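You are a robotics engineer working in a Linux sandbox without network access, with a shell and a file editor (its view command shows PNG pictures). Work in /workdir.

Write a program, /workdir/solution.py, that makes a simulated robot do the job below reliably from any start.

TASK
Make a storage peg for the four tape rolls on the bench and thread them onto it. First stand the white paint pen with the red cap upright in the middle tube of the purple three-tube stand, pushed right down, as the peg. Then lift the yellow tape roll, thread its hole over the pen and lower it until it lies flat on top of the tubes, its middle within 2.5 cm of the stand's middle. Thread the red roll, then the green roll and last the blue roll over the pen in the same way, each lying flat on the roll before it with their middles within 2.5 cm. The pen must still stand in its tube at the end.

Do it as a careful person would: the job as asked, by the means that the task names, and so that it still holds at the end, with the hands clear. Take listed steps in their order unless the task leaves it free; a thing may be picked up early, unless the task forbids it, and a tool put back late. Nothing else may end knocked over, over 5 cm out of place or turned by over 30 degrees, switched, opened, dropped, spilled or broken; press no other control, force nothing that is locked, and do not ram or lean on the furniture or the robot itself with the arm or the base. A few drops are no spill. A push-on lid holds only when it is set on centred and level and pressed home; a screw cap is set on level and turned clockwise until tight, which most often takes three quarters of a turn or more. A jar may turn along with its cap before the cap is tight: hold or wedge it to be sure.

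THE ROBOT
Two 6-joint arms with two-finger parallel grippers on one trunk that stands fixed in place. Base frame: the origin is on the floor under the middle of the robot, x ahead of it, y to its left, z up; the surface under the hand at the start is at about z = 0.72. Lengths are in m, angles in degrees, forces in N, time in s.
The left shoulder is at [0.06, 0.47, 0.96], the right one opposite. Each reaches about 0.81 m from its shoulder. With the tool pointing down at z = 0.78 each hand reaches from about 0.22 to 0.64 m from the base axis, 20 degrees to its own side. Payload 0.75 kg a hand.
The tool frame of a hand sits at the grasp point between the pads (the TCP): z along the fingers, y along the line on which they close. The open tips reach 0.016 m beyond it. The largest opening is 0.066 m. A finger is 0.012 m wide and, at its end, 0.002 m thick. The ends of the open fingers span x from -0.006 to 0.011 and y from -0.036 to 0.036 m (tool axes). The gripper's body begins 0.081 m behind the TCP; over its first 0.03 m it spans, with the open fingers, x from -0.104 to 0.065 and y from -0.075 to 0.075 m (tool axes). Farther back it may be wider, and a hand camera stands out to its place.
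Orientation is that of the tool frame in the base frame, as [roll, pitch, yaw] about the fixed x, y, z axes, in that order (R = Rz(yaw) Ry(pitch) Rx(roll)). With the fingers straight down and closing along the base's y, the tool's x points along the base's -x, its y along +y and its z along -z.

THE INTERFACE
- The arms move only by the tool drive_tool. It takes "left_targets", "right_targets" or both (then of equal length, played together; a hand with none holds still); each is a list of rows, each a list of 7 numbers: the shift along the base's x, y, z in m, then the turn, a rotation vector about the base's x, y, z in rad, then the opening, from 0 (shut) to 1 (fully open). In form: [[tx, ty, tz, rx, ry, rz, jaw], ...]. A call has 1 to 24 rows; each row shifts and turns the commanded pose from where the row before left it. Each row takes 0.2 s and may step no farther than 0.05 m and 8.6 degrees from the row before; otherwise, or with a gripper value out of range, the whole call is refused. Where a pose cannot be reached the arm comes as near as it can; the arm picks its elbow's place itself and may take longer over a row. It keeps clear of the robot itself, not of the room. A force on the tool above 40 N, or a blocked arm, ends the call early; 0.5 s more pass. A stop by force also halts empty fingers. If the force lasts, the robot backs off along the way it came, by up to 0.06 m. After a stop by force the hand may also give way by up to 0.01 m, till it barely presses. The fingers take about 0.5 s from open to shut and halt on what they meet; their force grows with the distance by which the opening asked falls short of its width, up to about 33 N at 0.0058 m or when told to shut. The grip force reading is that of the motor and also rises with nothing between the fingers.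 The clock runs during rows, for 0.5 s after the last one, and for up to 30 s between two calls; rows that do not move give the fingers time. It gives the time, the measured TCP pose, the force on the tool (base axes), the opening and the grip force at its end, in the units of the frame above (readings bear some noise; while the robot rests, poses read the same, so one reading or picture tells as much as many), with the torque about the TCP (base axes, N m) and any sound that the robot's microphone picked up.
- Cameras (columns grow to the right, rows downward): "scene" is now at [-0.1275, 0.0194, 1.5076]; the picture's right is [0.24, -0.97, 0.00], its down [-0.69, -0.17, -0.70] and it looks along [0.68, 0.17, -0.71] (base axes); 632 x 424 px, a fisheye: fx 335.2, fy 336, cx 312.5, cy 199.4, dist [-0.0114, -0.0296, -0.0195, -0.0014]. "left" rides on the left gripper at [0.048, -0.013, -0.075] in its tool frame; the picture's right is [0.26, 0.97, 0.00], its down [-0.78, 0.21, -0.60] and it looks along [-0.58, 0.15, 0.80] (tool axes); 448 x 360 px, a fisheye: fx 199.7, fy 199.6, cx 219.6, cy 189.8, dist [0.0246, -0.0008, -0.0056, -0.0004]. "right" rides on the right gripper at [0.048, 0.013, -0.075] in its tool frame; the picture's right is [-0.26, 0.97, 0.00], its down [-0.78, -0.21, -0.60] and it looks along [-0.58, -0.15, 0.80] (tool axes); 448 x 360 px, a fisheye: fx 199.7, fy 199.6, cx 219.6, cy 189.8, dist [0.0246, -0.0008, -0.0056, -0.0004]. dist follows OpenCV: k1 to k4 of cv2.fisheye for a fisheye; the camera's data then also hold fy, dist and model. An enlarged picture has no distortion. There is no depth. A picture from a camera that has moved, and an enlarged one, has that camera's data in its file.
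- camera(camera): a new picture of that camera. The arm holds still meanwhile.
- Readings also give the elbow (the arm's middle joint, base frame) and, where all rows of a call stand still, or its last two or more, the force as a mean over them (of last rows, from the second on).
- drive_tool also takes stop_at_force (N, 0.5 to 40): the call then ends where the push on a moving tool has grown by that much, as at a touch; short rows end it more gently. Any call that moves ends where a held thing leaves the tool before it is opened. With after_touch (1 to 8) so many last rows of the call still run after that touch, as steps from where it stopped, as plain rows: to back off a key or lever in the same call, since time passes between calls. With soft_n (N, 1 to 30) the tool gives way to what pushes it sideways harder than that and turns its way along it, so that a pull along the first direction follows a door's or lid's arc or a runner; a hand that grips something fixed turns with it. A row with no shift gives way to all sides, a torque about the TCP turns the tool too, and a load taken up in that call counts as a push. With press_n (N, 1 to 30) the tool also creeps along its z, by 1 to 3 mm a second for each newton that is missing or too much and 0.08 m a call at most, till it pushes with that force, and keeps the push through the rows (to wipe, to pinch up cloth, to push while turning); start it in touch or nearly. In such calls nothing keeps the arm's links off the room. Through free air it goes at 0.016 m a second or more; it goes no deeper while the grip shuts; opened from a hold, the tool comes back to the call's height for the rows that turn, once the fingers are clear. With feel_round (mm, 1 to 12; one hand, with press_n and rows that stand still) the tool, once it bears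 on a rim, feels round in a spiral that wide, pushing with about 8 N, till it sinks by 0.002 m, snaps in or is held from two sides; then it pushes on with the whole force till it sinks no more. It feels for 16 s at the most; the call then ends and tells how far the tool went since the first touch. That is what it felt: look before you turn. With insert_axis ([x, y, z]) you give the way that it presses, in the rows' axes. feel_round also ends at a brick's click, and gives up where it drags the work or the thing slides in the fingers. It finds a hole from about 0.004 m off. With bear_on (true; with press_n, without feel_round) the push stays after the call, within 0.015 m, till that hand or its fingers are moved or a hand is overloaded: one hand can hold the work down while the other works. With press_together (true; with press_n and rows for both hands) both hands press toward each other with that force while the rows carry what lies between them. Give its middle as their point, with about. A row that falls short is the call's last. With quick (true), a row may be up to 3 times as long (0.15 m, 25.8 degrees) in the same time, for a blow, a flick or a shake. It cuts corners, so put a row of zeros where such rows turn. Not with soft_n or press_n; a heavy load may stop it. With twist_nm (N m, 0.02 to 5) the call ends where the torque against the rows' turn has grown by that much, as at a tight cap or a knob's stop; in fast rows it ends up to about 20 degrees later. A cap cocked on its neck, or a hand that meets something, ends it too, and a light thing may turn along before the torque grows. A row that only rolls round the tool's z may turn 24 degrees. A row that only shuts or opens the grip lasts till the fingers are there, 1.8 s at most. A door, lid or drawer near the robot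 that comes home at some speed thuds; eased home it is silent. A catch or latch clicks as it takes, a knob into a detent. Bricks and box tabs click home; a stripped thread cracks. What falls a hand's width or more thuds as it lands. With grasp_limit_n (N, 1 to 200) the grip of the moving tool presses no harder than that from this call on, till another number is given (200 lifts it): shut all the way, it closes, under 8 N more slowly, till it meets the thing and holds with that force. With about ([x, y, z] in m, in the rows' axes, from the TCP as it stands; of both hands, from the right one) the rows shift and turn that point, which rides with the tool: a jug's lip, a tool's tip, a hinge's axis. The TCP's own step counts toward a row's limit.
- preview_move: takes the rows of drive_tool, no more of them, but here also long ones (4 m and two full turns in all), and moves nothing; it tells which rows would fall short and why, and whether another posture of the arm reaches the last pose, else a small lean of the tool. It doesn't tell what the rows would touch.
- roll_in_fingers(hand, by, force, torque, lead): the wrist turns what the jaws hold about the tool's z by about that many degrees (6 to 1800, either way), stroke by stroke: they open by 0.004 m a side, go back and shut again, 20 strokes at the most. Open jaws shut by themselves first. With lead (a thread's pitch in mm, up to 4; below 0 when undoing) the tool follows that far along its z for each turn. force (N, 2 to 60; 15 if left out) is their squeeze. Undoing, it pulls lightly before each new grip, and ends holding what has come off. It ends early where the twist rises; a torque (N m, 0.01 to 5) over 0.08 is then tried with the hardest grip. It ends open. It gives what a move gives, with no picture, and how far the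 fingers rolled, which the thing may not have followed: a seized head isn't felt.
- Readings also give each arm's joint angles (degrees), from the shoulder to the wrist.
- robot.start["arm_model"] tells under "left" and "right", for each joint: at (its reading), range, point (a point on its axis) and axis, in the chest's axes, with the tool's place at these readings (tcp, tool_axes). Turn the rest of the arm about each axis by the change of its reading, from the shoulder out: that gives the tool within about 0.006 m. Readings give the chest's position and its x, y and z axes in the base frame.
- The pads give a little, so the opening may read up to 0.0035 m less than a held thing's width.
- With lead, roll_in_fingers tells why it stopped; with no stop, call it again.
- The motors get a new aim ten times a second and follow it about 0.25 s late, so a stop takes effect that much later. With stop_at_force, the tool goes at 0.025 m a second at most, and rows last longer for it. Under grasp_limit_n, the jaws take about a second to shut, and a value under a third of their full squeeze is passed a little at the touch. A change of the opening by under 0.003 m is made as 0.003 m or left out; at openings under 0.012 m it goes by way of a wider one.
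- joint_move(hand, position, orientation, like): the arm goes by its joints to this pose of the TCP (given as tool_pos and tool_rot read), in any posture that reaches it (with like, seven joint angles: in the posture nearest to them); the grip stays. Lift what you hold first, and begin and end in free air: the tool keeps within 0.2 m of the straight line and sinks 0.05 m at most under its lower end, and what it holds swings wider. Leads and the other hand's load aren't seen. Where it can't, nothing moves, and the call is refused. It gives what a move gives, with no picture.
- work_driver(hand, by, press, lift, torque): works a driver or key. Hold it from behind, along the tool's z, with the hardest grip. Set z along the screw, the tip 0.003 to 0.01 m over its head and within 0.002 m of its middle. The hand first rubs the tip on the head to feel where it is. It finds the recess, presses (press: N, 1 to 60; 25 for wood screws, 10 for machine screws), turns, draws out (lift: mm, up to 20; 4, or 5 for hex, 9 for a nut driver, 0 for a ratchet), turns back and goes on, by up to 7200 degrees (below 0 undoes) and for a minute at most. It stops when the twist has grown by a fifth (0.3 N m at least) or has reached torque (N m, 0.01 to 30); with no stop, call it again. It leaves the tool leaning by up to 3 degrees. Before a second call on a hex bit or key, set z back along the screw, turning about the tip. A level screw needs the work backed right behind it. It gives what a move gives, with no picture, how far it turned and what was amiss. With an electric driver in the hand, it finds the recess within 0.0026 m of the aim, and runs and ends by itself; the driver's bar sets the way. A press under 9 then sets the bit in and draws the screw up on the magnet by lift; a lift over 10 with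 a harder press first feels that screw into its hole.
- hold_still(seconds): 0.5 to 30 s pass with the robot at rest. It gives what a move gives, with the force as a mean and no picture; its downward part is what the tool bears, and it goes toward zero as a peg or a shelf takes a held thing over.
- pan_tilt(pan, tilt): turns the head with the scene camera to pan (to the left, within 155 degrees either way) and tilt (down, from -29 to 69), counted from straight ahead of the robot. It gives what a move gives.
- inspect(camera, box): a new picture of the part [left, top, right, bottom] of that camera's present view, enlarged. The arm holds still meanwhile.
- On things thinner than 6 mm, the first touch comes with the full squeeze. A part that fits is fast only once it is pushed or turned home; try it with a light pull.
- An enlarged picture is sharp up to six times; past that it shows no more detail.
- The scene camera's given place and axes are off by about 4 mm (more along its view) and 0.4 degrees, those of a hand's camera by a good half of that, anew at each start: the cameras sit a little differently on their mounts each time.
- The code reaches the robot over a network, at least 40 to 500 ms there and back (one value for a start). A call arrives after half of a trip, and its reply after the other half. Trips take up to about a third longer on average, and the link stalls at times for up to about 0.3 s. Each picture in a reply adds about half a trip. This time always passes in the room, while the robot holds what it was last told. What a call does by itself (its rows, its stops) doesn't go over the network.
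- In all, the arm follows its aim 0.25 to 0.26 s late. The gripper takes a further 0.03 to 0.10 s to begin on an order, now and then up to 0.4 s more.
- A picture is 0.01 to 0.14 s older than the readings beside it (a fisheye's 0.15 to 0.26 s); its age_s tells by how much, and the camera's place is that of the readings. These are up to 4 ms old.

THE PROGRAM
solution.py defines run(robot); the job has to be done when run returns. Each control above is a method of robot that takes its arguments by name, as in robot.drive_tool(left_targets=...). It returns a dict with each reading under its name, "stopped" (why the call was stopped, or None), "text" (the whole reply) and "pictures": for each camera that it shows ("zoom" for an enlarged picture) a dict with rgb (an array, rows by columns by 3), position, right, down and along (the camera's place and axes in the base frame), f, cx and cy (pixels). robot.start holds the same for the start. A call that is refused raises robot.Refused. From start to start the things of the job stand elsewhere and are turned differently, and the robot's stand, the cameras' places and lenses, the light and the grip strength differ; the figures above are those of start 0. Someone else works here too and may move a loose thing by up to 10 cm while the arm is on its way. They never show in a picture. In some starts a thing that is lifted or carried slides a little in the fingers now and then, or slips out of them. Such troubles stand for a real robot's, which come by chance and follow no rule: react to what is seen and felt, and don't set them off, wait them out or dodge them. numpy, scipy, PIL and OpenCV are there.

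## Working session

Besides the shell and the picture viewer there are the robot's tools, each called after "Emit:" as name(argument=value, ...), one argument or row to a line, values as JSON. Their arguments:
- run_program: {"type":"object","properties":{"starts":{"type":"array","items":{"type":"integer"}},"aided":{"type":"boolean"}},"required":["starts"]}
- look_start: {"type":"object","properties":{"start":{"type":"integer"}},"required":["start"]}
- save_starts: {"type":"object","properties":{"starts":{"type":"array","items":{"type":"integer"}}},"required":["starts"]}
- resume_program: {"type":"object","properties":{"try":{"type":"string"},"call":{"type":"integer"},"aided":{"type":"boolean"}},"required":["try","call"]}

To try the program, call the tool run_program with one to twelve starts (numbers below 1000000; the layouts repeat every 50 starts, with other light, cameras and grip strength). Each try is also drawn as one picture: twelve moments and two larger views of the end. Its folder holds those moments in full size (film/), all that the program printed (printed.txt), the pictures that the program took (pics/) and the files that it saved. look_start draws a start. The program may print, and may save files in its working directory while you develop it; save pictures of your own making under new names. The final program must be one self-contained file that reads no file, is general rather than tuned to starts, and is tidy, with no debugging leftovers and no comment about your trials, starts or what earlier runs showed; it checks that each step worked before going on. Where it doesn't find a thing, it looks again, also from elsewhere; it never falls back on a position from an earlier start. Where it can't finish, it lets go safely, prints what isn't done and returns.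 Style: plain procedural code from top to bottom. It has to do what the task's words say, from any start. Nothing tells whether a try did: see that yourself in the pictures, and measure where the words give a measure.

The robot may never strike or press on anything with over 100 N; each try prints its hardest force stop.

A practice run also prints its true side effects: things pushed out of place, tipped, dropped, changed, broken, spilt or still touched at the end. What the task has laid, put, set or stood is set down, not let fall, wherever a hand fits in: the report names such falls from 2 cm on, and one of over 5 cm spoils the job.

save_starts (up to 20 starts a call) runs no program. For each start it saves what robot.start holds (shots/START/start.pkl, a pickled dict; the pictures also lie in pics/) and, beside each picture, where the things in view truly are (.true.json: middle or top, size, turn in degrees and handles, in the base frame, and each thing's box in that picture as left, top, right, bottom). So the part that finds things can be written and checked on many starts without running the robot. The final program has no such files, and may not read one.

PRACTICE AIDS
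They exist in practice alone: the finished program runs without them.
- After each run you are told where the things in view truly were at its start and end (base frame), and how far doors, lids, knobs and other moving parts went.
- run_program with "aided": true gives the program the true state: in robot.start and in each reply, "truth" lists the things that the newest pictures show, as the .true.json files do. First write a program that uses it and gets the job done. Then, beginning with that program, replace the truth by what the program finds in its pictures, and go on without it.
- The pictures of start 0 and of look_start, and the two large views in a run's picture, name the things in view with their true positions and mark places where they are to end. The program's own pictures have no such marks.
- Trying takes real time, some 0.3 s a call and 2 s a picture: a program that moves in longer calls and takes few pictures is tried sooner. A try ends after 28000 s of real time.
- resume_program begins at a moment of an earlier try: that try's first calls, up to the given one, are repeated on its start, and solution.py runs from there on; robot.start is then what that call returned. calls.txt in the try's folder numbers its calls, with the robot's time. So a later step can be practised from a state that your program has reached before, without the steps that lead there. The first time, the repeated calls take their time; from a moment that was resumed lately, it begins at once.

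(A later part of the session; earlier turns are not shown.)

```bash
cd /workdir && grep -v TEXT runs/012_start11/printed.txt | cut -c1-200 | sed -n 1,330p
```

```text
   #2 t2.6 l n7 p[0.3302, 0.4778, 0.9813] q[-5, -20, 0, 126, 5, 65, -21] F[13.5, 0.1, 3.3] w0.066
   #4 t6.0 r n10 p[0.3313, -0.4774, 0.9831] q[-5, -20, 0, 126, 5, 66, -22] F[12.3, -0.1, 1.9] w0.066
>put_in_place ['pen'] call 5
>find ['stand'] call 5
 [7] locate stand sup 1.00 [445.8  98.5 718.6] ax[ 0.1 -0.3 57.3] d[-4.2 -4.  -1.4  0.3  0.1  0. ]
<find True
>find ['pen'] call 7
 [9] locate pen sup 0.90 [360.9  38.5 729.6] ax[-57.3  -0.1   0.4] d[-3.  -1.1  1.5  0.4  0.4  0.1]
<find True
>plan_shift ['pen', 100] call 9
<plan_shift ['left', '[ 9.5  0.  69.8] ax[-53.8   0.  -19.6]', 0, '[370.2 178.7 728.1] ax[-28.7 -49.6   0. ]']
>shift_over ['pen', 'left', 0] call 9
GRIP pen left z [-0.94, 0.0, -0.34] x [-0.34, 0.0, 0.94] heading 0 cost 4.7
>pick_up ['pen', 'left', 0] call 9
   #10 t15.7 l n13 p[0.2806, 0.0446, 0.9162] q[71, 24, 0, 87, -22, 66, 79] F[-5.2, 16.5, -1.5] w0.066
   #11 t17.5 l n5 p[0.2761, 0.0368, 0.8297] q[71, 32, 0, 92, -24, 52, 85] F[1.5, -2.6, 5.7] w0.066
 [12] locate pen sup 0.96 [366.1  46.4 715.7] ax[-57.1  -1.8   4.6] d[  5.3   7.9 -13.9   0.2   4.2   1.7]
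   #13 t19.7 l n4 p[0.2911, 0.0462, 0.7685] q[67, 39, 0, 92, -20, 45, 83] F[-6.7, 14.2, 4.9] w0.066
 [14] locate pen sup 0.93 [369.9  44.7 718.9] ax[-57.1  -2.    4. ] d[ 3.8 -1.7  3.2  0.4 -0.6  0.2]
   #15 t22.2 l n2 p[0.2923, 0.0451, 0.7677] q[67, 39, 0, 92, -20, 45, 83] F[-6.4, 15.1, 4.8] w0.034
   #16 t23.4 l n2 p[0.2977, 0.0428, 0.7582] q[67, 41, 0, 90, -22, 45, 83] F[-6.3, 13.1, 5.8] w0.034
   #17 t25.0 l n4 p[0.3012, 0.0424, 0.7353] q[67, 44, 0, 90, -22, 43, 84] F[-7.9, 15.6, 9.0] w0.0343
   #18 t26.1 l n1 p[0.3015, 0.0419, 0.7354] q[67, 44, 0, 90, -22, 42, 85] F[-3.4, 4.8, 12.8] w0.0354
   #19 t27.2 l n1 p[0.3014, 0.0417, 0.7354] q[67, 44, 0, 90, -22, 42, 85] F[-5.4, 11.2, 13.8] w0.0354
   #20 t28.2 l n1 p[0.3015, 0.0417, 0.7353] q[67, 44, 0, 90, -22, 42, 85] F[-6.4, 12.9, 19.2] w0.0356
   #21 t29.4 l n2 p[0.3008, 0.0413, 0.7352] q[67, 44, 0, 90, -23, 43, 85] F[3.3, -10.6, -1.3] w0.0274 STOP stopped in row 1 (left hand): the force on the tool passed its limit at 46 N (the readings ar
   #22 t30.7 l n2 p[0.301, 0.0429, 0.7353] q[67, 44, 0, 90, -23, 43, 85] F[-1.7, 3.0, -1.0] w0.0346
   #23 t33.1 l n8 p[0.296, 0.0474, 0.79] q[67, 37, 0, 90, -20, 50, 82] F[3.4, -4.8, -9.5] w0.0346
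<pick_up False
<shift_over None
   #24 t38.0 l n20 p[0.3337, 0.4711, 0.9942] q[-5, -20, 0, 124, 6, 68, -21] F[13.5, 0.1, 1.4] w0.0346
>find ['stand'] call 24
 [26] locate stand sup 1.00 [445.7  98.5 718.7] ax[ 0.1 -0.3 57.3] d[-4.3 -4.  -1.3  0.3  0.1  0. ]
<find True
>find ['pen'] call 26
 [28] locate pen sup 0.91 [361.3  37.4 729.4] ax[-57.3   0.2   0.2] d[-5.  -2.2  1.3  0.5  0.2 -0.2]
<find True
>plan_shift ['pen', 100] call 28
<plan_shift ['left', '[ 9.5  0.  69.8] ax[-53.8   0.  -19.6]', 0, '[370.2 178.7 728.1] ax[-28.7 -49.6   0. ]']
>shift_over ['pen', 'left', 0] call 28
GRIP pen left z [-0.94, 0.0, -0.34] x [-0.34, 0.0, 0.94] heading 0 cost 4.8
>pick_up ['pen', 'left', 0] call 28
   #29 t45.9 l n13 p[0.2784, 0.0424, 0.9132] q[71, 24, 0, 87, -22, 65, 79] F[-5.6, 17.0, -2.1] w0.066
   #30 t47.8 l n5 p[0.276, 0.0386, 0.8295] q[71, 32, 0, 92, -24, 52, 86] F[0.5, -3.2, 6.1] w0.066
 [31] locate pen sup 0.97 [366.4  45.2 715.6] ax[-57.1  -1.6   4.7] d[  5.1   7.8 -13.8   0.4   4.5   1.8]
   #32 t50.0 l n4 p[0.2937, 0.044, 0.7688] q[67, 39, 0, 91, -20, 46, 82] F[-7.1, 13.3, 6.2] w0.066
 [33] locate pen sup 0.96 [369.7  43.7 719. ] ax[-57.1  -1.8   4.1] d[ 3.3 -1.5  3.4  1.  -0.5  0.1]
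   #34 t52.0 l n2 p[0.2945, 0.0437, 0.7675] q[67, 39, 0, 91, -19, 46, 82] F[-6.5, 12.3, 4.8] w0.034
   #35 t53.3 l n2 p[0.2993, 0.0417, 0.7605] q[67, 41, 0, 90, -21, 45, 83] F[-4.8, 10.4, 4.3] w0.034
   #36 t54.5 l n1 p[0.2966, 0.0405, 0.7573] q[67, 41, 0, 90, -21, 45, 83] F[-5.8, 15.2, 4.7] w0.034
   #37 t55.5 l n1 p[0.2964, 0.0428, 0.757] q[67, 41, 0, 90, -21, 45, 83] F[4.9, -12.9, -3.6] w0.034
   #38 t56.5 l n1 p[0.2978, 0.0423, 0.7568] q[67, 41, 0, 90, -21, 45, 83] F[3.1, -7.4, -3.6] w0.034
   #39 t58.0 l n3 p[0.3013, 0.0407, 0.7366] q[67, 44, 0, 90, -23, 42, 85] F[-7.0, 13.2, 6.5] w0.034
   #40 t59.0 l n1 p[0.3014, 0.0408, 0.7353] q[66, 44, 0, 89, -22, 42, 84] F[-7.9, 16.7, 7.6] w0.0341
   #41 t60.5 l n2 p[0.3017, 0.0434, 0.7353] q[66, 44, 0, 89, -21, 43, 84] F[-7.6, 14.1, 12.8] w0.0146
<pick_up True
>lay_down ['left', 0.82] call 41
   #42 t64.7 l n17 p[0.3337, 0.1128, 0.8169] q[61, 37, 0, 86, -20, 69, 129] F[-9.4, 15.4, 1.9] w0.0146
   #43 t66.6 l n5 p[0.3351, 0.1198, 0.758] q[60, 43, 0, 88, -20, 61, 131] F[1.1, -2.8, 5.5] w0.0146
   #44 t67.6 l n1 p[0.3353, 0.1191, 0.7537] q[60, 43, 0, 88, -20, 61, 131] F[-9.8, 14.1, 4.5] w0.0146
   #45 t69.5 l n5 p[0.3378, 0.1187, 0.7365] q[59, 46, 0, 87, -20, 59, 132] F[-10.1, 18.4, 15.5] w0.0146
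   #46 t71.0 l n2 p[0.341, 0.1161, 0.737] q[59, 46, 0, 87, -21, 59, 132] F[-6.7, 12.4, 12.7] w0.0336
   #47 t73.6 l n8 p[0.3323, 0.1148, 0.7838] q[60, 40, 0, 86, -19, 66, 130] F[-0.3, 2.4, -9.1] w0.0336
<lay_down None
<shift_over None
   #48 t79.3 l n24 p[0.3512, 0.4469, 0.9814] q[2, -14, 0, 120, 3, 68, -5] F[14.6, -2.0, 2.8] w0.0336
   #49 t80.6 l n2 p[0.3332, 0.4736, 0.9886] q[-4, -19, 0, 124, 5, 68, -20] F[13.1, -0.2, 3.4] w0.0336
>find ['stand'] call 49
 [51] locate stand sup 0.99 [445.9  98.5 718.6] ax[ 0.1 -0.3 57.3] d[-4.1 -4.  -1.4  0.3  0.1  0. ]
<find True
>find ['pen'] call 51
 [53] locate pen sup 0.91 [366.8 178.3 730.7] ax[-30.6 -48.4   0.5] d[-0.3 -4.1  2.6 -0.3  0.4 -2.3]
<find True
GRIP pen left z [-0.77, 0.0, -0.64] x [-0.64, 0.0, 0.77] heading 0 cost 3.0
>pick_up ['pen', 'left', 0] call 53
   #54 t88.5 l n19 p[0.3129, 0.0968, 0.9164] q[69, 39, 0, 68, -31, 101, 128] F[-5.4, 17.3, -0.1] w0.0656
   #55 t90.4 l n5 p[0.3088, 0.0942, 0.8202] q[70, 46, 0, 75, -30, 86, 137] F[2.5, -4.0, 5.3] w0.0656
 [56] locate pen sup 0.91 [367.  183.5 717.7] ax[-29.  -49.4   2. ] d[  0.2   5.2 -12.9  -0.9   1.3   1.8]
   #57 t92.5 l n3 p[0.3258, 0.1112, 0.7672] q[66, 50, 0, 77, -30, 79, 139] F[1.2, -5.3, 4.3] w0.0656
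 [58] locate pen sup 0.90 [371.2 183.3 719.8] ax[-28.8 -49.5   1.6] d[ 4.2 -0.2  2.1  0.8  0.8  0.2]
   #59 t94.5 l n2 p[0.3255, 0.1121, 0.7656] q[66, 50, 0, 77, -30, 79, 139] F[2.0, -4.6, 3.9] w0.0336
   #60 t95.8 l n2 p[0.3303, 0.113, 0.7545] q[66, 52, 0, 76, -31, 78, 140] F[-7.2, 15.2, 6.6] w0.0336
   #61 t97.4 l n4 p[0.3321, 0.1172, 0.7356] q[66, 54, 0, 76, -32, 76, 140] F[-2.2, -4.4, 13.3] w0.0342
   #62 t98.5 l n1 p[0.3325, 0.1168, 0.7355] q[66, 54, 0, 76, -32, 76, 140] F[-13.9, 19.7, 23.0] w0.035
   #63 t99.5 l n1 p[0.3331, 0.1167, 0.7351] q[66, 54, 0, 76, -32, 76, 140] F[-14.8, 19.6, 30.1] w0.0356
   #64 t101.1 l n1 p[0.3324, 0.1167, 0.7354] q[66, 54, 0, 76, -32, 76, 140] F[1.9, -6.6, 4.3] w0.0341
   #65 t102.5 l n2 p[0.332, 0.1165, 0.735] q[66, 54, 0, 76, -31, 76, 140] F[-0.7, -3.8, 5.4] w0.0146
<pick_up True
>bring ['pen', 'left'] call 65
   #66 t108.2 l n24 p[0.3263, 0.0893, 0.8741] q[45, 30, 0, 87, 26, 69, 103] F[14.6, -15.3, -2.8] w0.0146
   #67 t111.0 l n9 p[0.4457, 0.1041, 0.8726] q[30, 29, 0, 100, 70, 41, 75] F[14.0, -8.8, -4.6] w0.0146
>lower ['pen', 'left'] call 67
   #68 t114.2 r n12 p[0.4376, -0.0201, 0.9435] q[41, 28, 0, 84, 44, 40, -66] F[-12.4, -11.4, 0.2] w0.066
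 [69] locate stand sup 0.91 [446.7  98.8 717.8] ax[ 0.2 -0.3 57.3] d[ 0.8  0.3 -0.8  0.   0.   0. ]
 [70] locate stand sup 0.91 [462.1  93.1 719.8] ax[-1.1 -0.2 57.3] d[15.4 -5.7  2.  -0.1 -1.3 -0.8]
MEASURE [69, 70] pen sup 0.74 off [-19.5  -0.9  56.2] ax [ 1.2 -2.1] dguess [-17.7   1.  -14.9] TRUE [-19.  -2. 119.] tilt 2 ERR [ 0.8 -1.1 -1.3]
   #71 t117.0 l n3 p[0.4641, 0.1077, 0.8801] q[28, 30, 0, 98, 73, 43, 71] F[-14.4, 7.2, 3.2] w0.0146
   #72 t118.1 l n1 p[0.4644, 0.1089, 0.8757] q[28, 31, 0, 98, 72, 43, 72] F[2.3, -1.1, 4.7] w0.0146
 [73] locate stand sup 0.96 [446.3  98.7 718.2] ax[ 0.2 -0.3 57.3] d[-0.4 -0.1  0.4  0.   0.   0. ]
 [74] locate stand sup 0.93 [462.4  93.1 720. ] ax[-1.1 -0.3 57.3] d[16.1 -5.5  1.9 -0.1 -1.3 -0.8]
MEASURE [73, 74] pen sup 0.70 off [-0.5 -0.3 59.6] ax [ 0.  -0.1] dguess [-2.2 -0.5  0.9] TRUE [ -1.   1. 120.] tilt 0 ERR [ 0.5 -1.4  1.1]
   #75 t120.8 l n2 p[0.4634, 0.1093, 0.8614] q[28, 32, 0, 99, 75, 42, 69] F[3.3, -1.2, 5.7] w0.0146
   #76 t121.9 l n1 p[0.4646, 0.1093, 0.8598] q[28, 32, 0, 98, 75, 42, 68] F[-14.4, 6.0, 4.5] w0.0146
   #77 t123.0 l n1 p[0.4658, 0.1089, 0.8617] q[28, 33, 0, 98, 74, 42, 69] F[-6.2, 1.9, -4.2] w0.0146
 [78] locate stand sup 0.93 [446.8  98.8 717.6] ax[ 0.2 -0.4 57.3] d[ 0.5  0.2 -0.6  0.   0.   0. ]
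 [79] locate stand sup 0.92 [462.2  93.2 719.7] ax[-1.1 -0.2 57.3] d[15.4 -5.7  2.1 -0.1 -1.2 -0.8]
MEASURE [78, 79] pen sup 0.77 off [ 1.2 -0.  45.1] ax [-0.  -0.2] dguess [ 1.1  0.4 -1.1] TRUE [  1.   0. 108.] tilt 0 ERR [ 0.2 -0.2 -1.4]
   #80 t125.8 l n3 p[0.4652, 0.1102, 0.8446] q[28, 35, 0, 98, 77, 42, 65] F[3.6, -1.8, 5.1] w0.0146
   #81 t126.9 l n1 p[0.4651, 0.1091, 0.8438] q[28, 35, 0, 99, 78, 42, 65] F[-10.3, 7.0, 4.6] w0.0146
 [82] locate stand sup 0.93 [445.8  98.6 718.6] ax[ 0.2 -0.4 57.3] d[-1.  -0.3  1.  -0.   0.  -0. ]
 [83] locate stand sup 0.91 [462.1  93.1 719.8] ax[-1.1 -0.3 57.3] d[16.3 -5.5  1.2 -0.1 -1.3 -0.8]
MEASURE [82, 83] pen sup 0.70 off [-0.5 -1.  26. ] ax [0.2 0.3] dguess [-2.3 -0.7 -0.2] TRUE [-1.  0. 89.] tilt 1 ERR [ 0.7 -0.6 -1.5]
   #84 t130.3 l n5 p[0.4646, 0.1085, 0.8159] q[28, 38, 0, 98, 82, 41, 59] F[-5.8, 5.0, 6.3] w0.0146
 [85] locate stand sup 0.81 [445.8  98.5 718.5] ax[ 0.2 -0.3 57.3] d[ 0.  -0.  -0.1 -0.   0.  -0. ]
 [86] locate stand sup 0.86 [462.1  93.1 720.1] ax[-1.  -0.3 57.3] d[16.3 -5.5  1.5 -0.  -1.2 -0.7]
MEASURE [85, 86] pen sup 0.61 off [-1.4 -1.6 -1. ] ax [-0.   0.4] dguess [-0.5 -0.2  0.8] TRUE [-2. -1. 62.] tilt 1 ERR [ 0.6 -0.1 -1.5]
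<lower True
   #87 t133.2 l n2 p[0.4662, 0.1086, 0.8147] q[28, 38, 0, 98, 82, 40, 59] F[-3.8, 2.0, 4.3] w0.0336
   #88 t135.5 l n7 p[0.4615, 0.1215, 0.8593] q[27, 32, 0, 100, 74, 44, 68] F[14.0, -8.6, -9.6] w0.0336
<bring True
   #89 t141.1 l n24 p[0.3828, 0.3986, 0.9768] q[2, -8, 0, 118, 19, 64, 1] F[15.6, -1.7, -0.2] w0.0336
   #90 t143.2 l n6 p[0.3337, 0.4769, 0.9934] q[-4, -19, 0, 122, 4, 70, -22] F[14.5, 0.3, 1.1] w0.0336
>sits_well ['pen', 'right'] call 90
 [91] locate stand sup 0.92 [445.8  98.6 718.5] ax[ 0.2 -0.3 57.3] d[ 0.  0.  0.  0. -0.  0.]
 [92] locate stand sup 0.89 [462.1  92.9 720. ] ax[-1.  -0.3 57.3] d[16.3 -5.6  1.4 -0.1 -1.2 -0.8]
MEASURE [91, 92] pen sup 0.74 off [-0.9 -1.5 -1.2] ax [ 0.  -0.5] dguess [-0.9 -1.5 -1.2] TRUE [-1. -2. 61.] tilt 0 ERR [ 0.1 -0.1 -0.7]
<sits_well True
   #93 t148.1 r n13 p[0.3285, -0.4796, 0.9899] q[-4, -22, 0, 126, 3, 66, -21] F[12.9, -0.7, 2.1] w0.066
<put_in_place True
>put_in_place ['yellow'] call 93
>find ['stand'] call 93
 [95] locate stand sup 0.91 [445.8  98.5 718.6] ax[ 0.2 -0.3 57.3] d[-1.7 -4.  -1.4  0.3  0.2 -0. ]
<find True
GRIP yellow left z [0.64, 0.0, -0.77] x [-0.77, 0.0, -0.64] heading -80 cost 3.3
>pick_up ['yellow', 'left', np.int64(-80)] call 95
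   #96 t152.8 l n12 p[0.3407, 0.2766, 0.9233] q[14, -5, 0, 134, 56, 47, -104] F[2.2, 2.3, 7.4] w0.0656
   #97 t154.8 l n6 p[0.3393, 0.2778, 0.8201] q[14, 13, 0, 139, 78, 37, -135] F[3.3, 1.3, 6.7] w0.0656
 [98] locate yellow sup 1.00 [327.9 232.7 733.1] ax[-0.1  1.1 57.3] d[19.2 -9.2  3.1 -1.1 -0.2 -6.7]
   #99 t156.8 l n3 p[0.363, 0.2498, 0.7763] q[18, 25, 0, 132, 90, 35, -144] F[-8.2, 5.1, 6.8] w0.0656
 [100] locate yellow sup 0.92 [328.2 234.4 732.3] ax[-0.4  1.1 57.3] d[ 0.2  1.7 -0.8 -0.  -0.3 -2.2]
   #101 t158.8 l n2 p[0.3655, 0.2488, 0.7764] q[18, 26, 0, 132, 91, 35, -146] F[-4.1, 2.1, 6.7] w0.0336
   #102 t160.2 l n2 p[0.3617, 0.2505, 0.7636] q[18, 28, 0, 132, 93, 36, -149] F[-8.8, 1.4, 8.5] w0.0336
   #103 t161.3 l n1 p[0.3635, 0.2505, 0.7623] q[18, 28, 0, 132, 94, 35, -150] F[-7.3, 4.3, 6.1] w0.0336
   #104 t162.8 l n3 p[0.3646, 0.2437, 0.7424] q[19, 33, 0, 131, 101, 36, -157] F[-11.7, 9.5, 17.3] w0.034
   #105 t164.2 l n2 p[0.3631, 0.2413, 0.7424] q[19, 33, 0, 131, 100, 36, -156] F[-12.3, 7.9, 13.0] w0.0109
<pick_up True
>bring ['yellow', 'left'] call 105
   #106 t169.7 l n23 p[0.483, 0.1108, 0.8986] q[30, 30, 0, 88, 43, 44, -76] F[-15.4, 10.0, 0.1] w0.0109
>lower ['yellow', 'left'] call 106
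   #107 t173.0 r n12 p[0.4345, -0.0195, 0.944] q[42, 28, 0, 84, 44, 39, -66] F[-12.4, -10.7, 0.2] w0.066
 [108] locate stand sup 0.93 [446.3  98.6 718.1] ax[ 0.2 -0.3 57.3] d[ 0.5  0.2 -0.5  0.   0.   0. ]
 [109] locate stand sup 0.86 [462.3  93.1 719.4] ax[-1.1 -0.2 57.3] d[16.  -5.5  1.3 -0.1 -1.2 -0.8]
MEASURE [108, 109] yellow sup 0.83 off [-15.6   7.2 108.3] ax [ 0.5 -4.1] dguess [-15.9   4.8  -6.7] tilt 4 ERR [ 0.4 -0.8  0.3]
   #110 t175.8 l n3 p[0.4973, 0.1007, 0.9096] q[30, 31, 0, 84, 48, 46, -79] F[-17.5, 8.3, 0.3] w0.0109
 [111] locate stand sup 0.93 [446.3  98.7 718.1] ax[ 0.2 -0.3 57.3] d[ 0.   0.  -0.1  0.   0.   0. ]
 [112] locate stand sup 0.87 [462.1  93.  719.6] ax[-1.  -0.2 57.3] d[15.8 -5.7  1.5 -0.1 -1.2 -0.8]
MEASURE [111, 112] yellow sup 0.84 off [ -2.5  -2.5 118.8] ax [0.6 0.3] dguess [-0.8  0.1 -0.2] tilt 0 ERR [ 0.5 -0.5 -0.2]
   #113 t181.3 l n16 p[0.4972, 0.1035, 0.7994] q[29, 42, 0, 88, 62, 36, -98] F[4.1, -2.2, 4.3] w0.0109
   #114 t182.4 l n1 p[0.4983, 0.1039, 0.798] q[29, 43, 0, 88, 62, 36, -98] F[-15.6, 7.8, 5.3] w0.0109
   #115 t183.4 l n1 p[0.5011, 0.103, 0.7989] q[29, 43, 0, 87, 61, 36, -97] F[-15.4, 7.8, 4.6] w0.0109
 [116] locate stand sup 0.74 [445.5  98.5 718.9] ax[ 0.2 -0.3 57.3] d[-0.8 -0.2  0.9  0.  -0.  -0. ]
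 [117] locate stand sup 0.62 [462.   92.8 720.7] ax[-1.  -0.5 57.3] d[16.4 -5.6  1.8  0.2 -1.2 -0.7]
MEASURE [116, 117] yellow sup 0.80 off [-1.2 -0.5  7. ] ax [0.1 0.4] dguess [-3.6 -0.6  0.7] tilt 1 ERR [-0.2  0.5  0. ]
   #118 t186.3 l n2 p[0.5034, 0.1032, 0.7915] q[29, 44, 0, 86, 61, 37, -98] F[-15.2, 7.3, 6.0] w0.0109
 [119] locate stand sup 0.76 [445.5  98.5 718.9] ax[ 0.2 -0.3 57.3] d[-0.   0.  -0.1 -0.   0.  -0. ]
 [120] locate stand sup 0.59 [461.9  92.9 720.7] ax[-1.  -0.5 57.3] d[16.4 -5.6  1.8  0.2 -1.2 -0.7]
MEASURE [119, 120] yellow sup 0.80 off [ 1.3 -0.5 -0.1] ax [0.3 0.4] dguess [ 0.3 -0.3  0. ] tilt 0 ERR [ 0.3  0.5 -0.1]
<lower True
   #121 t189.3 l n2 p[0.5042, 0.1028, 0.7915] q[29, 44, 0, 86, 61, 37, -98] F[-12.1, 7.8, 5.5] w0.0218
   #122 t191.7 l n8 p[0.5003, 0.1124, 0.8398] q[28, 38, 0, 87, 54, 41, -90] F[16.4, -9.1, -8.1] w0.0218
<bring True
   #123 t195.7 l n16 p[0.3337, 0.4775, 0.9966] q[-3, -21, 0, 124, 3, 67, -20] F[12.7, 0.4, 1.7] w0.0218
>sits_well ['yellow', 'right'] call 123
 [124] locate stand sup 0.76 [445.7  98.5 718.6] ax[ 0.2 -0.3 57.3] d[ 0.2  0.  -0.3  0.  -0.  -0. ]
 [125] locate stand sup 0.61 [461.8  93.  720.6] ax[-1.  -0.5 57.3] d[16.1 -5.5  2.   0.2 -1.2 -0.7]
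MEASURE [124, 125] yellow sup 0.91 off [ 1.5 -0.7 -0.1] ax [ 0.5 -0.1] dguess [ 1.5 -0.7 -0.1] tilt 0 ERR [ 0.5  0.3 -0.1]
MEASURE [124, 125] cap sup 1.00 off [-0.3 -1.6 -1. ] ax [-0.3 -0.5] dguess [ 0.5 -0.1  0.3] TRUE [ -1.  -2. 115.] tilt 0 ERR [ 0.1 -0.6 -1. ]
<sits_well True
   #126 t200.8 r n13 p[0.329, -0.4805, 0.9892] q[-4, -21, 0, 126, 3, 66, -21] F[12.4, -0.3, 1.6] w0.066
<put_in_place True
>put_in_place ['red'] call 126
>find ['stand'] call 126
 [128] locate stand sup 0.76 [445.8  98.5 718.7] ax[ 0.1 -0.3 57.3] d[-4.2 -4.  -1.3  0.3  0.1  0. ]
<find True
GRIP red left z [0.64, 0.0, -0.77] x [-0.77, 0.0, -0.64] heading -40 cost 3.3
>pick_up ['red', 'left', np.int64(-40)] call 128
   #129 t206.9 l n19 p[0.3188, -0.0697, 0.9111] q[71, 32, 0, 81, -35, 37, 53] F[-6.2, 18.0, 1.9] w0.066
   #130 t208.8 l n5 p[0.3147, -0.0691, 0.8192] q[71, 41, 0, 86, -49, 26, 71] F[1.6, -4.0, 5.0] w0.066
 [131] locate red sup 1.00 [ 331.2 -109.9  720.2] ax[ 2.1 -1.3 57.2] d[17.5  8.5 -9.8  1.2  2.2 -4.5]
   #132 t211.0 l n4 p[0.3442, -0.0737, 0.7639] q[68, 50, 0, 79, -43, 23, 64] F[-7.4, 15.6, 7.4] w0.066
 [133] locate red sup 0.87 [ 332.5 -112.3  722.9] ax[ 2.  -1.  57.3] d[ 1.4 -2.4  2.6 -0.4 -0.1 -3.5]
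   #134 t213.0 l n2 p[0.3447, -0.0751, 0.7636] q[67, 50, 0, 78, -43, 23, 64] F[-6.2, 17.4, 6.5] w0.034
   #135 t214.3 l n2 p[0.3505, -0.0755, 0.7524] q[67, 52, 0, 77, -44, 23, 64] F[-7.0, 15.2, 7.5] w0.034
   #136 t215.3 l n1 p[0.3513, -0.0785, 0.7539] q[67, 52, 0, 76, -44, 23, 64] F[-6.0, 17.6, 8.2] w0.034
   #137 t216.7 l n3 p[0.3541, -0.0819, 0.7336] q[67, 55, 0, 74, -46, 22, 66] F[-8.7, 18.9, 12.8] w0.0338
   #138 t217.8 l n1 p[0.3547, -0.0838, 0.7336] q[67, 56, 0, 74, -47, 22, 66] F[-10.0, 19.3, 16.8] w0.0338
   #139 t219.1 l n1 p[0.3549, -0.0843, 0.7336] q[67, 56, 0, 73, -47, 22, 67] F[-8.6, 15.8, 13.2] w0.034
   #140 t220.1 l n1 p[0.355, -0.0844, 0.734] q[67, 56, 0, 73, -45, 22, 65] F[-7.7, 11.4, 14.1] w0.034
   #141 t221.2 l n2 p[0.3569, -0.0834, 0.7338] q[67, 56, 0, 73, -46, 22, 65] F[-0.8, 3.2, 1.7] w0.0272 STOP stopped in row 1 (left hand): the force on the tool passed its limit at 40 N (the readings a
   #142 t222.7 l n2 p[0.3568, -0.0834, 0.7338] q[67, 56, 0, 73, -46, 22, 65] F[-1.0, 3.6, 0.5] w0.0342
   #143 t225.1 l n8 p[0.3515, -0.0785, 0.7904] q[67, 48, 0, 77, -39, 26, 59] F[8.4, -18.0, -10.8] w0.0342
<pick_up False
   #144 t230.8 l n24 p[0.3794, 0.4341, 0.9875] q[6, -13, 0, 120, 1, 61, -12] F[14.8, -1.7, 2.0] w0.0342
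   #145 t232.0 l n2 p[0.3306, 0.4712, 0.998] q[-4, -22, 0, 125, 5, 67, -20] F[13.1, -1.5, 2.6] w0.0342
>find ['stand'] call 145
 [147] locate stand sup 0.76 [445.6  98.5 718.9] ax[ 0.1 -0.3 57.3] d[-4.4 -4.  -1.1  0.3  0.1 -0. ]
<find True
GRIP red left z [0.64, 0.0, -0.77] x [-0.77, 0.0, -0.64] heading -40 cost 3.3
>pick_up ['red', 'left', np.int64(-40)] call 147
   #148 t238.2 l n19 p[0.3099, -0.0671, 0.9127] q[72, 31, 0, 82, -36, 37, 55] F[-6.2, 17.6, 1.0] w0.066
   #149 t240.0 l n5 p[0.3117, -0.07, 0.819] q[72, 41, 0, 86, -49, 26, 70] F[1.0, -3.9, 6.1] w0.066
 [150] locate red sup 1.00 [ 328.3 -109.9  719.7] ax[ 2.1 -1.3 57.2] d[ 19.6   8.5 -10.3   1.3   2.1  -3.1]
   #151 t242.2 l n4 p[0.3421, -0.0727, 0.7611] q[68, 50, 0, 79, -45, 23, 66] F[-7.2, 15.8, 7.7] w0.066
 [152] locate red sup 0.86 [ 330.3 -112.2  722.8] ax[ 1.8 -0.8 57.3] d[ 2.  -2.2  3.1 -0.6 -0.3 -1.8]
   #153 t244.3 l n2 p[0.3422, -0.0746, 0.7617] q[68, 50, 0, 79, -43, 23, 64] F[-6.6, 16.2, 6.5] w0.034
   #154 t245.6 l n2 p[0.3477, -0.0756, 0.7528] q[68, 52, 0, 78, -47, 23, 67] F[-7.5, 14.5, 8.1] w0.034
   #155 t246.7 l n1 p[0.3481, -0.0777, 0.7528] q[67, 52, 0, 77, -46, 23, 66] F[-7.6, 16.1, 7.8] w0.034
   #156 t248.1 l n3 p[0.3531, -0.0828, 0.7338] q[67, 55, 0, 74, -46, 22, 66] F[-7.2, 16.8, 11.5] w0.0338
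   #157 t249.2 l n1 p[0.3544, -0.084, 0.7336] q[67, 56, 0, 74, -48, 22, 68] F[-6.0, 14.4, 10.7] w0.0341
   #158 t250.3 l n1 p[0.3545, -0.0839, 0.7336] q[67, 56, 0, 74, -48, 22, 68] F[7.8, -19.7, 0.9] w0.034
   #159 t251.7 l n1 p[0.3535, -0.0828, 0.7336] q[67, 56, 0, 74, -47, 22, 67] F[9.0, -16.2, 4.9] w0.0338
   #160 t253.1 l n2 p[0.3519, -0.0826, 0.7335] q[67, 55, 0, 74, -48, 22, 68] F[3.9, -7.7, 8.4] w0.0103
<pick_up True
>bring ['red', 'left'] call 160
   #161 t259.0 l n24 p[0.4059, -0.0018, 0.8923] q[54, 34, 0, 77, 1, 43, 0] F[13.3, -19.1, -4.1] w0.0103
   #162 t262.9 l n15 p[0.4784, 0.1099, 0.8964] q[31, 28, 0, 90, 43, 41, -70] F[17.9, -11.1, -3.8] w0.0103
>lower ['red', 'left'] call 162
   #163 t266.1 r n12 p[0.436, -0.0193, 0.9419] q[42, 28, 0, 84, 44, 39, -66] F[-13.2, -11.4, 0.7] w0.066
 [164] locate stand sup 0.77 [445.1  98.2 719.3] ax[ 0.1 -0.3 57.3] d[-0.6 -0.2  0.5  0.   0.   0. ]
 [165] locate stand sup 0.59 [462.1  93.  720.2] ax[-1.  -0.5 57.3] d[17.1 -5.3  0.8  0.2 -1.1 -0.6]
MEASURE [164, 165] red sup 0.73 off [-20.2   4.   87.1] ax [ 2.7 -2.8] dguess [-17.5   3.6  -5.5] tilt 3 ERR [ 0.8 -1.   0.1]
   #166 t269.4 l n4 p[0.4979, 0.1049, 0.9153] q[30, 29, 0, 87, 46, 41, -74] F[-15.7, 8.8, 1.7] w0.0102
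   #167 t270.5 l n1 p[0.499, 0.1052, 0.9113] q[30, 29, 0, 87, 46, 40, -75] F[3.1, -1.3, 4.4] w0.0102
   #168 t271.5 l n1 p[0.4953, 0.1057, 0.9069] q[30, 29, 0, 87, 46, 41, -73] F[-6.9, 5.3, 1.7] w0.0102
   #169 t272.7 l n1 p[0.4994, 0.1035, 0.912] q[30, 30, 0, 86, 46, 41, -74] F[-0.9, 1.0, -4.8] w0.0102
 [170] locate stand sup 0.79 [445.7  98.5 718.8] ax[ 0.2 -0.3 57.3] d[ 0.6  0.3 -0.6  0.   0.   0. ]
 [171] locate stand sup 0.60 [461.9  93.1 720.3] ax[-1.  -0.5 57.3] d[16.2 -5.5  1.5  0.2 -1.2 -0.7]
MEASURE [170, 171] red sup 0.79 off [  1.1  -3.9 101.1] ax [-0.6  0.3] dguess [ 0.3 -0.5  0.6] tilt 1 ERR [ 0.1 -0.9  0.1]
   #172 t277.8 l n14 p[0.4936, 0.1071, 0.8195] q[30, 38, 0, 91, 59, 33, -91] F[-2.6, 1.0, 4.1] w0.0102
   #173 t278.8 l n1 p[0.4992, 0.1081, 0.8188] q[30, 39, 0, 90, 58, 34, -90] F[-14.7, 7.7, 4.5] w0.0102
 [174] locate stand sup 0.65 [445.8  98.5 718.7] ax[ 0.1 -0.4 57.3] d[ 0. -0. -0.  0. -0. -0.]
 [175] locate stand sup 0.48 [461.8  92.8 720.8] ax[-1.  -0.6 57.3] d[16.1 -5.6  2.   0.2 -1.1 -0.7]
MEASURE [174, 175] red sup 0.77 off [-2.1  0.6  7.7] ax [0.6 0.3] dguess [-2.8 -0.3 -0.7] tilt 0 ERR [-0.1  0.6 -0.3]
   #176 t281.6 l n2 p[0.5027, 0.1075, 0.8118] q[30, 40, 0, 90, 60, 33, -92] F[-8.5, 5.3, 5.8] w0.0102
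 [177] locate stand sup 0.67 [445.8  98.5 718.8] ax[ 0.1 -0.4 57.3] d[-0.   0.   0.1  0.  -0.   0. ]
 [178] locate stand sup 0.53 [461.9  92.8 720.7] ax[-1.  -0.6 57.3] d[16.1 -5.7  1.9  0.2 -1.1 -0.7]
MEASURE [177, 178] red sup 0.76 off [ 1.8 -0.3  0.2] ax [-0.1  0.1] dguess [ 0.1 -0.1  0.3] tilt 1 ERR [-0.2 -0.3 -0.8]
<lower True
   #179 t284.5 l n2 p[0.5037, 0.1073, 0.8119] q[30, 40, 0, 90, 60, 33, -92] F[-7.7, 4.9, 4.3] w0.0212
   #180 t287.1 l n8 p[0.4981, 0.1173, 0.857] q[29, 34, 0, 90, 51, 37, -83] F[8.4, -4.9, -9.0] w0.0212
<bring True
   #181 t291.0 l n15 p[0.3375, 0.4757, 0.9989] q[-3, -21, 0, 124, 3, 67, -20] F[13.7, 0.4, 2.4] w0.0212
>sits_well ['red', 'right'] call 181
 [182] locate stand sup 0.69 [445.8  98.5 718.7] ax[ 0.1 -0.4 57.3] d[ 0.   0.  -0.1 -0.  -0.  -0. ]
 [183] locate stand sup 0.53 [462.1  92.7 720.8] ax[-1.  -0.5 57.3] d[16.3 -5.8  2.1  0.2 -1.1 -0.7]
MEASURE [182, 183] red sup 0.87 off [ 2.  -0.5  0.1] ax [ 0.9 -0.1] dguess [ 2.  -0.5  0.1] tilt 0 ERR [0.  0.5 0.1]
MEASURE [182, 183] cap sup 0.89 off [-0.1 -2.1 -0.8] ax [-0.6 -0.3] dguess [ 0.3 -0.5  0.3] TRUE [ -1.  -2. 115.] tilt 0 ERR [-0.2 -0.7 -0.8]
<sits_well True
   #184 t296.0 r n13 p[0.3308, -0.4791, 0.9885] q[-4, -21, 0, 126, 4, 66, -22] F[12.5, -0.6, 1.3] w0.066
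<put_in_place True
>put_in_place ['green'] call 184
>find ['stand'] call 184
 [186] locate stand sup 0.69 [445.7  98.4 719.1] ax[-0.1 -0.2 57.3] d[-4.3 -1.6 -0.9  0.2 -0.1 -0. ]
<find True
GRIP green left z [0.64, 0.0, -0.77] x [-0.77, 0.0, -0.64] heading -60 cost 2.3
>pick_up ['green', 'left', np.int64(-60)] call 186
   #187 t300.1 l n9 p[0.5243, 0.325, 0.9155] q[5, 18, 0, 104, 50, 45, -87] F[-14.3, 2.3, 1.6] w0.0659
   #188 t302.0 l n5 p[0.5266, 0.3235, 0.8208] q[5, 29, 0, 108, 65, 36, -108] F[3.5, 1.8, 5.0] w0.0659
 [189] locate green sup 1.00 [524.5 273.5 734.2] ax[-0.   2.1 57.3] d[15.9 -7.8  4.2 -2.1 -0.1 -2.3]
   #190 t304.1 l n3 p[0.55, 0.3041, 0.7769] q[7, 39, 0, 101, 72, 35, -112] F[-12.8, 2.3, 7.6] w0.0659
 [191] locate green sup 0.93 [524.5 275.5 734.1] ax[-0.1  1.9 57.3] d[ 0.   2.  -0.   0.2 -0.   1.6]
   #192 t306.1 l n2 p[0.5512, 0.3038, 0.7763] q[7, 39, 0, 101, 71, 35, -112] F[-9.2, 2.8, 6.2] w0.0338
   #193 t307.4 l n2 p[0.5515, 0.3025, 0.7633] q[7, 41, 0, 100, 73, 35, -114] F[-13.1, 2.3, 7.6] w0.0338
   #194 t308.9 l n3 p[0.5556, 0.2976, 0.7438] q[7, 45, 0, 98, 76, 34, -117] F[-16.7, 6.5, 13.7] w0.0336
   #195 t309.9 l n1 p[0.5569, 0.2974, 0.7436] q[7, 45, 0, 98, 76, 34, -117] F[-18.0, 6.2, 16.7] w0.0334
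   #196 t311.0 l n1 p[0.5578, 0.2981, 0.7436] q[7, 45, 0, 98, 76, 33, -117] F[-8.6, 6.3, 16.7] w0.0346
   #197 t312.0 l n1 p[0.5575, 0.2981, 0.7436] q[7, 45, 0, 98, 76, 33, -117] F[-3.8, 6.4, 13.3] w0.0341
   #198 t313.1 l n2 p[0.5572, 0.2965, 0.7437] q[8, 45, 0, 98, 76, 33, -117] F[0.0, -1.2, -0.7] w0.0121 STOP stopped in row 1 (left hand): the force on the tool passed its limit at 40 N (the readings a
<pick_up True
>bring ['green', 'left'] call 198
   #199 t318.5 l n23 p[0.4881, 0.1105, 0.9151] q[31, 27, 0, 90, 43, 40, -72] F[-15.1, 10.0, 1.0] w0.0061
>lower ['green', 'left'] call 199
   #200 t322.0 r n12 p[0.4364, -0.0208, 0.9435] q[41, 28, 0, 84, 44, 40, -66] F[-9.3, -10.0, 3.1] w0.066
 [201] locate stand sup 0.68 [446.5  98.7 718.3] ax[-0.1 -0.3 57.3] d[ 0.8  0.3 -0.8  0.  -0.  -0. ]
 [202] locate stand sup 0.54 [462.   93.  720.4] ax[-1.  -0.5 57.3] d[15.5 -5.7  2.   0.3 -0.9 -0.6]
MEASURE [201, 202] green sup 0.75 off [-8.6  5.  83.7] ax [-0.4 -1.1] dguess [-15.3   6.1  -6.7] tilt 2 ERR [ 1.4 -1.  -0.3]
   #203 t324.7 l n2 p[0.4941, 0.1022, 0.9117] q[31, 29, 0, 87, 44, 41, -73] F[-15.3, 9.6, 0.0] w0.0061
 [204] locate stand sup 0.69 [446.2  98.6 718.6] ax[-0.1 -0.3 57.3] d[-0.4 -0.1  0.3  0.   0.   0. ]
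 [205] locate stand sup 0.53 [462.1  93.  720.6] ax[-1.  -0.6 57.3] d[15.9 -5.6  2.   0.3 -0.9 -0.7]
MEASURE [204, 205] green sup 0.75 off [-3.5 -2.5 81. ] ax [ 0.2 -0.1] dguess [-0.6 -0.7  0.7] tilt 0 ERR [ 0.5 -0.5 -0.1]
   #206 t329.1 l n11 p[0.4966, 0.104, 0.8408] q[30, 36, 0, 90, 55, 35, -87] F[3.4, -2.4, 6.1] w0.006
 [207] locate stand sup 0.65 [445.8  98.5 718.9] ax[-0.1 -0.3 57.3] d[-0.3 -0.1  0.3  0.  -0.   0. ]
 [208] locate stand sup 0.52 [462.1  92.6 720.2] ax[-1.  -0.5 57.3] d[16.3 -5.8  1.3  0.2 -0.9 -0.7]
MEASURE [207, 208] green sup 0.69 off [-3.4 -0.5  9.4] ax [0.4 0. ] dguess [-2.8 -0.  -0.3] tilt 0 ERR [ 0.6 -0.5  0.4]
   #209 t331.4 l n1 p[0.5011, 0.1062, 0.8385] q[30, 37, 0, 90, 56, 34, -88] F[-13.6, 8.1, 4.6] w0.006
   #210 t332.5 l n1 p[0.5007, 0.1052, 0.8391] q[30, 37, 0, 89, 55, 35, -87] F[-13.1, 7.5, 2.8] w0.006
 [211] locate stand sup 0.66 [445.8  98.5 718.9] ax[-0.1 -0.3 57.3] d[ 0. -0.  0.  0. -0. -0.]
 [212] locate stand sup 0.51 [462.   92.5 720.9] ax[-1.  -0.7 57.3] d[16.2 -6.   1.9  0.4 -0.9 -0.7]
MEASURE [211, 212] green sup 0.73 off [0.3 0.6 8.2] ax [-0.1 -0.1] dguess [-0.5 -0.1  0.9] tilt 1 ERR [ 0.3 -0.4  0.2]
   #213 t334.9 l n2 p[0.4999, 0.1043, 0.8319] q[30, 38, 0, 90, 57, 34, -89] F[0.6, 1.9, 6.2] w0.006
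 [214] locate stand sup 0.63 [445.9  98.5 718.7] ax[-0.1 -0.3 57.3] d[ 0.   0.  -0.2  0.  -0.  -0. ]
 [215] locate stand sup 0.49 [461.9  92.5 720.8] ax[-1.  -0.7 57.3] d[16.1 -6.   2.   0.4 -0.9 -0.7]
MEASURE [214, 215] green sup 0.73 off [-0.3 -0.6  0.5] ax [0.  0.2] dguess [ 0.2  0.  -0.6] tilt 1 ERR [0.7 0.4 0.5]
<lower True
   #216 t337.7 l n2 p[0.4996, 0.104, 0.8302] q[30, 38, 0, 90, 57, 34, -89] F[1.4, -0.2, 5.5] w0.0172
   #217 t340.2 l n8 p[0.4961, 0.1142, 0.8778] q[30, 32, 0, 90, 50, 39, -80] F[13.0, -8.3, -7.9] w0.017
<bring True
   #218 t344.0 l n14 p[0.3335, 0.4757, 0.9943] q[-3, -21, 0, 125, 3, 66, -20] F[14.1, -0.7, 1.1] w0.017
>sits_well ['green', 'right'] call 218
 [219] locate stand sup 0.62 [445.7  98.4 718.8] ax[-0.1 -0.3 57.3] d[-0.1 -0.   0.1  0.  -0.   0.1]
 [220] locate stand sup 0.49 [461.9  92.7 721. ] ax[-1.  -0.6 57.3] d[16.2 -5.7  2.1  0.3 -0.9 -0.7]
MEASURE [219, 220] green sup 0.88 off [-3.2 -1.   0.2] ax [ 0.7 -0.1] dguess [-3.2 -1.   0.2] tilt 0 ERR [-0.2 -0.   0.2]
MEASURE [219, 220] cap sup 0.96 off [-1.7 -1.6 -0.6] ax [-0.  -0.6] dguess [-1.7  0.4  0.4] TRUE [ -1.  -2. 115.] tilt 0 ERR [-0.8 -0.7 -0.6]
<sits_well True
   #221 t348.7 r n12 p[0.3281, -0.4756, 0.9879] q[-4, -21, 0, 126, 4, 66, -21] F[12.5, -0.4, 1.7] w0.066
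<put_in_place True
>put_in_place ['blue'] call 221
>find ['stand'] call 221
 [223] locate stand sup 0.62 [445.7  98.4 719.1] ax[-0.2 -0.3 57.3] d[-4.3 -4.1 -0.9  0.3 -0.2 -0. ]
<find True
GRIP blue right z [0.64, 0.0, -0.77] x [-0.77, 0.0, -0.64] heading -20 cost 2.5
>pick_up ['blue', 'right', np.int64(-20)] call 223
   #224 t354.2 r n16 p[0.3982, -0.2227, 0.9214] q[54, 12, 0, 112, -49, 56, 103] F[-8.0, -10.2, 1.4] w0.066
   #225 t356.2 r n6 p[0.3972, -0.2183, 0.8193] q[54, 25, 0, 117, -62, 45, 122] F[1.5, 2.9, 6.4] w0.066
 [226] locate blue sup 1.00 [ 447.4 -198.4  720.5] ax[ 1.2 -0.5 57.3] d[ 7.7 -7.4 -5.5  0.5  1.2 -3.5]
   #227 t358.2 r n3 p[0.4208, -0.233, 0.7706] q[49, 32, 0, 116, -70, 39, 128] F[-7.6, -8.1, 6.9] w0.066
 [228] locate blue sup 0.97 [ 447.7 -199.   721.7] ax[ 1.3 -0.6 57.3] d[ 0.3 -0.6  1.2  0.   0.1 -1. ]
   #229 t360.2 r n2 p[0.4218, -0.2327, 0.7698] q[49, 33, 0, 115, -70, 38, 128] F[-9.0, -8.0, 7.4] w0.034
   #230 t361.5 r n2 p[0.4241, -0.2328, 0.7564] q[48, 35, 0, 114, -71, 38, 129] F[-9.1, -6.9, 7.2] w0.034
   #231 t363.0 r n3 p[0.4297, -0.2347, 0.7367] q[48, 39, 0, 113, -74, 37, 133] F[-15.5, -11.1, 18.8] w0.0334
```

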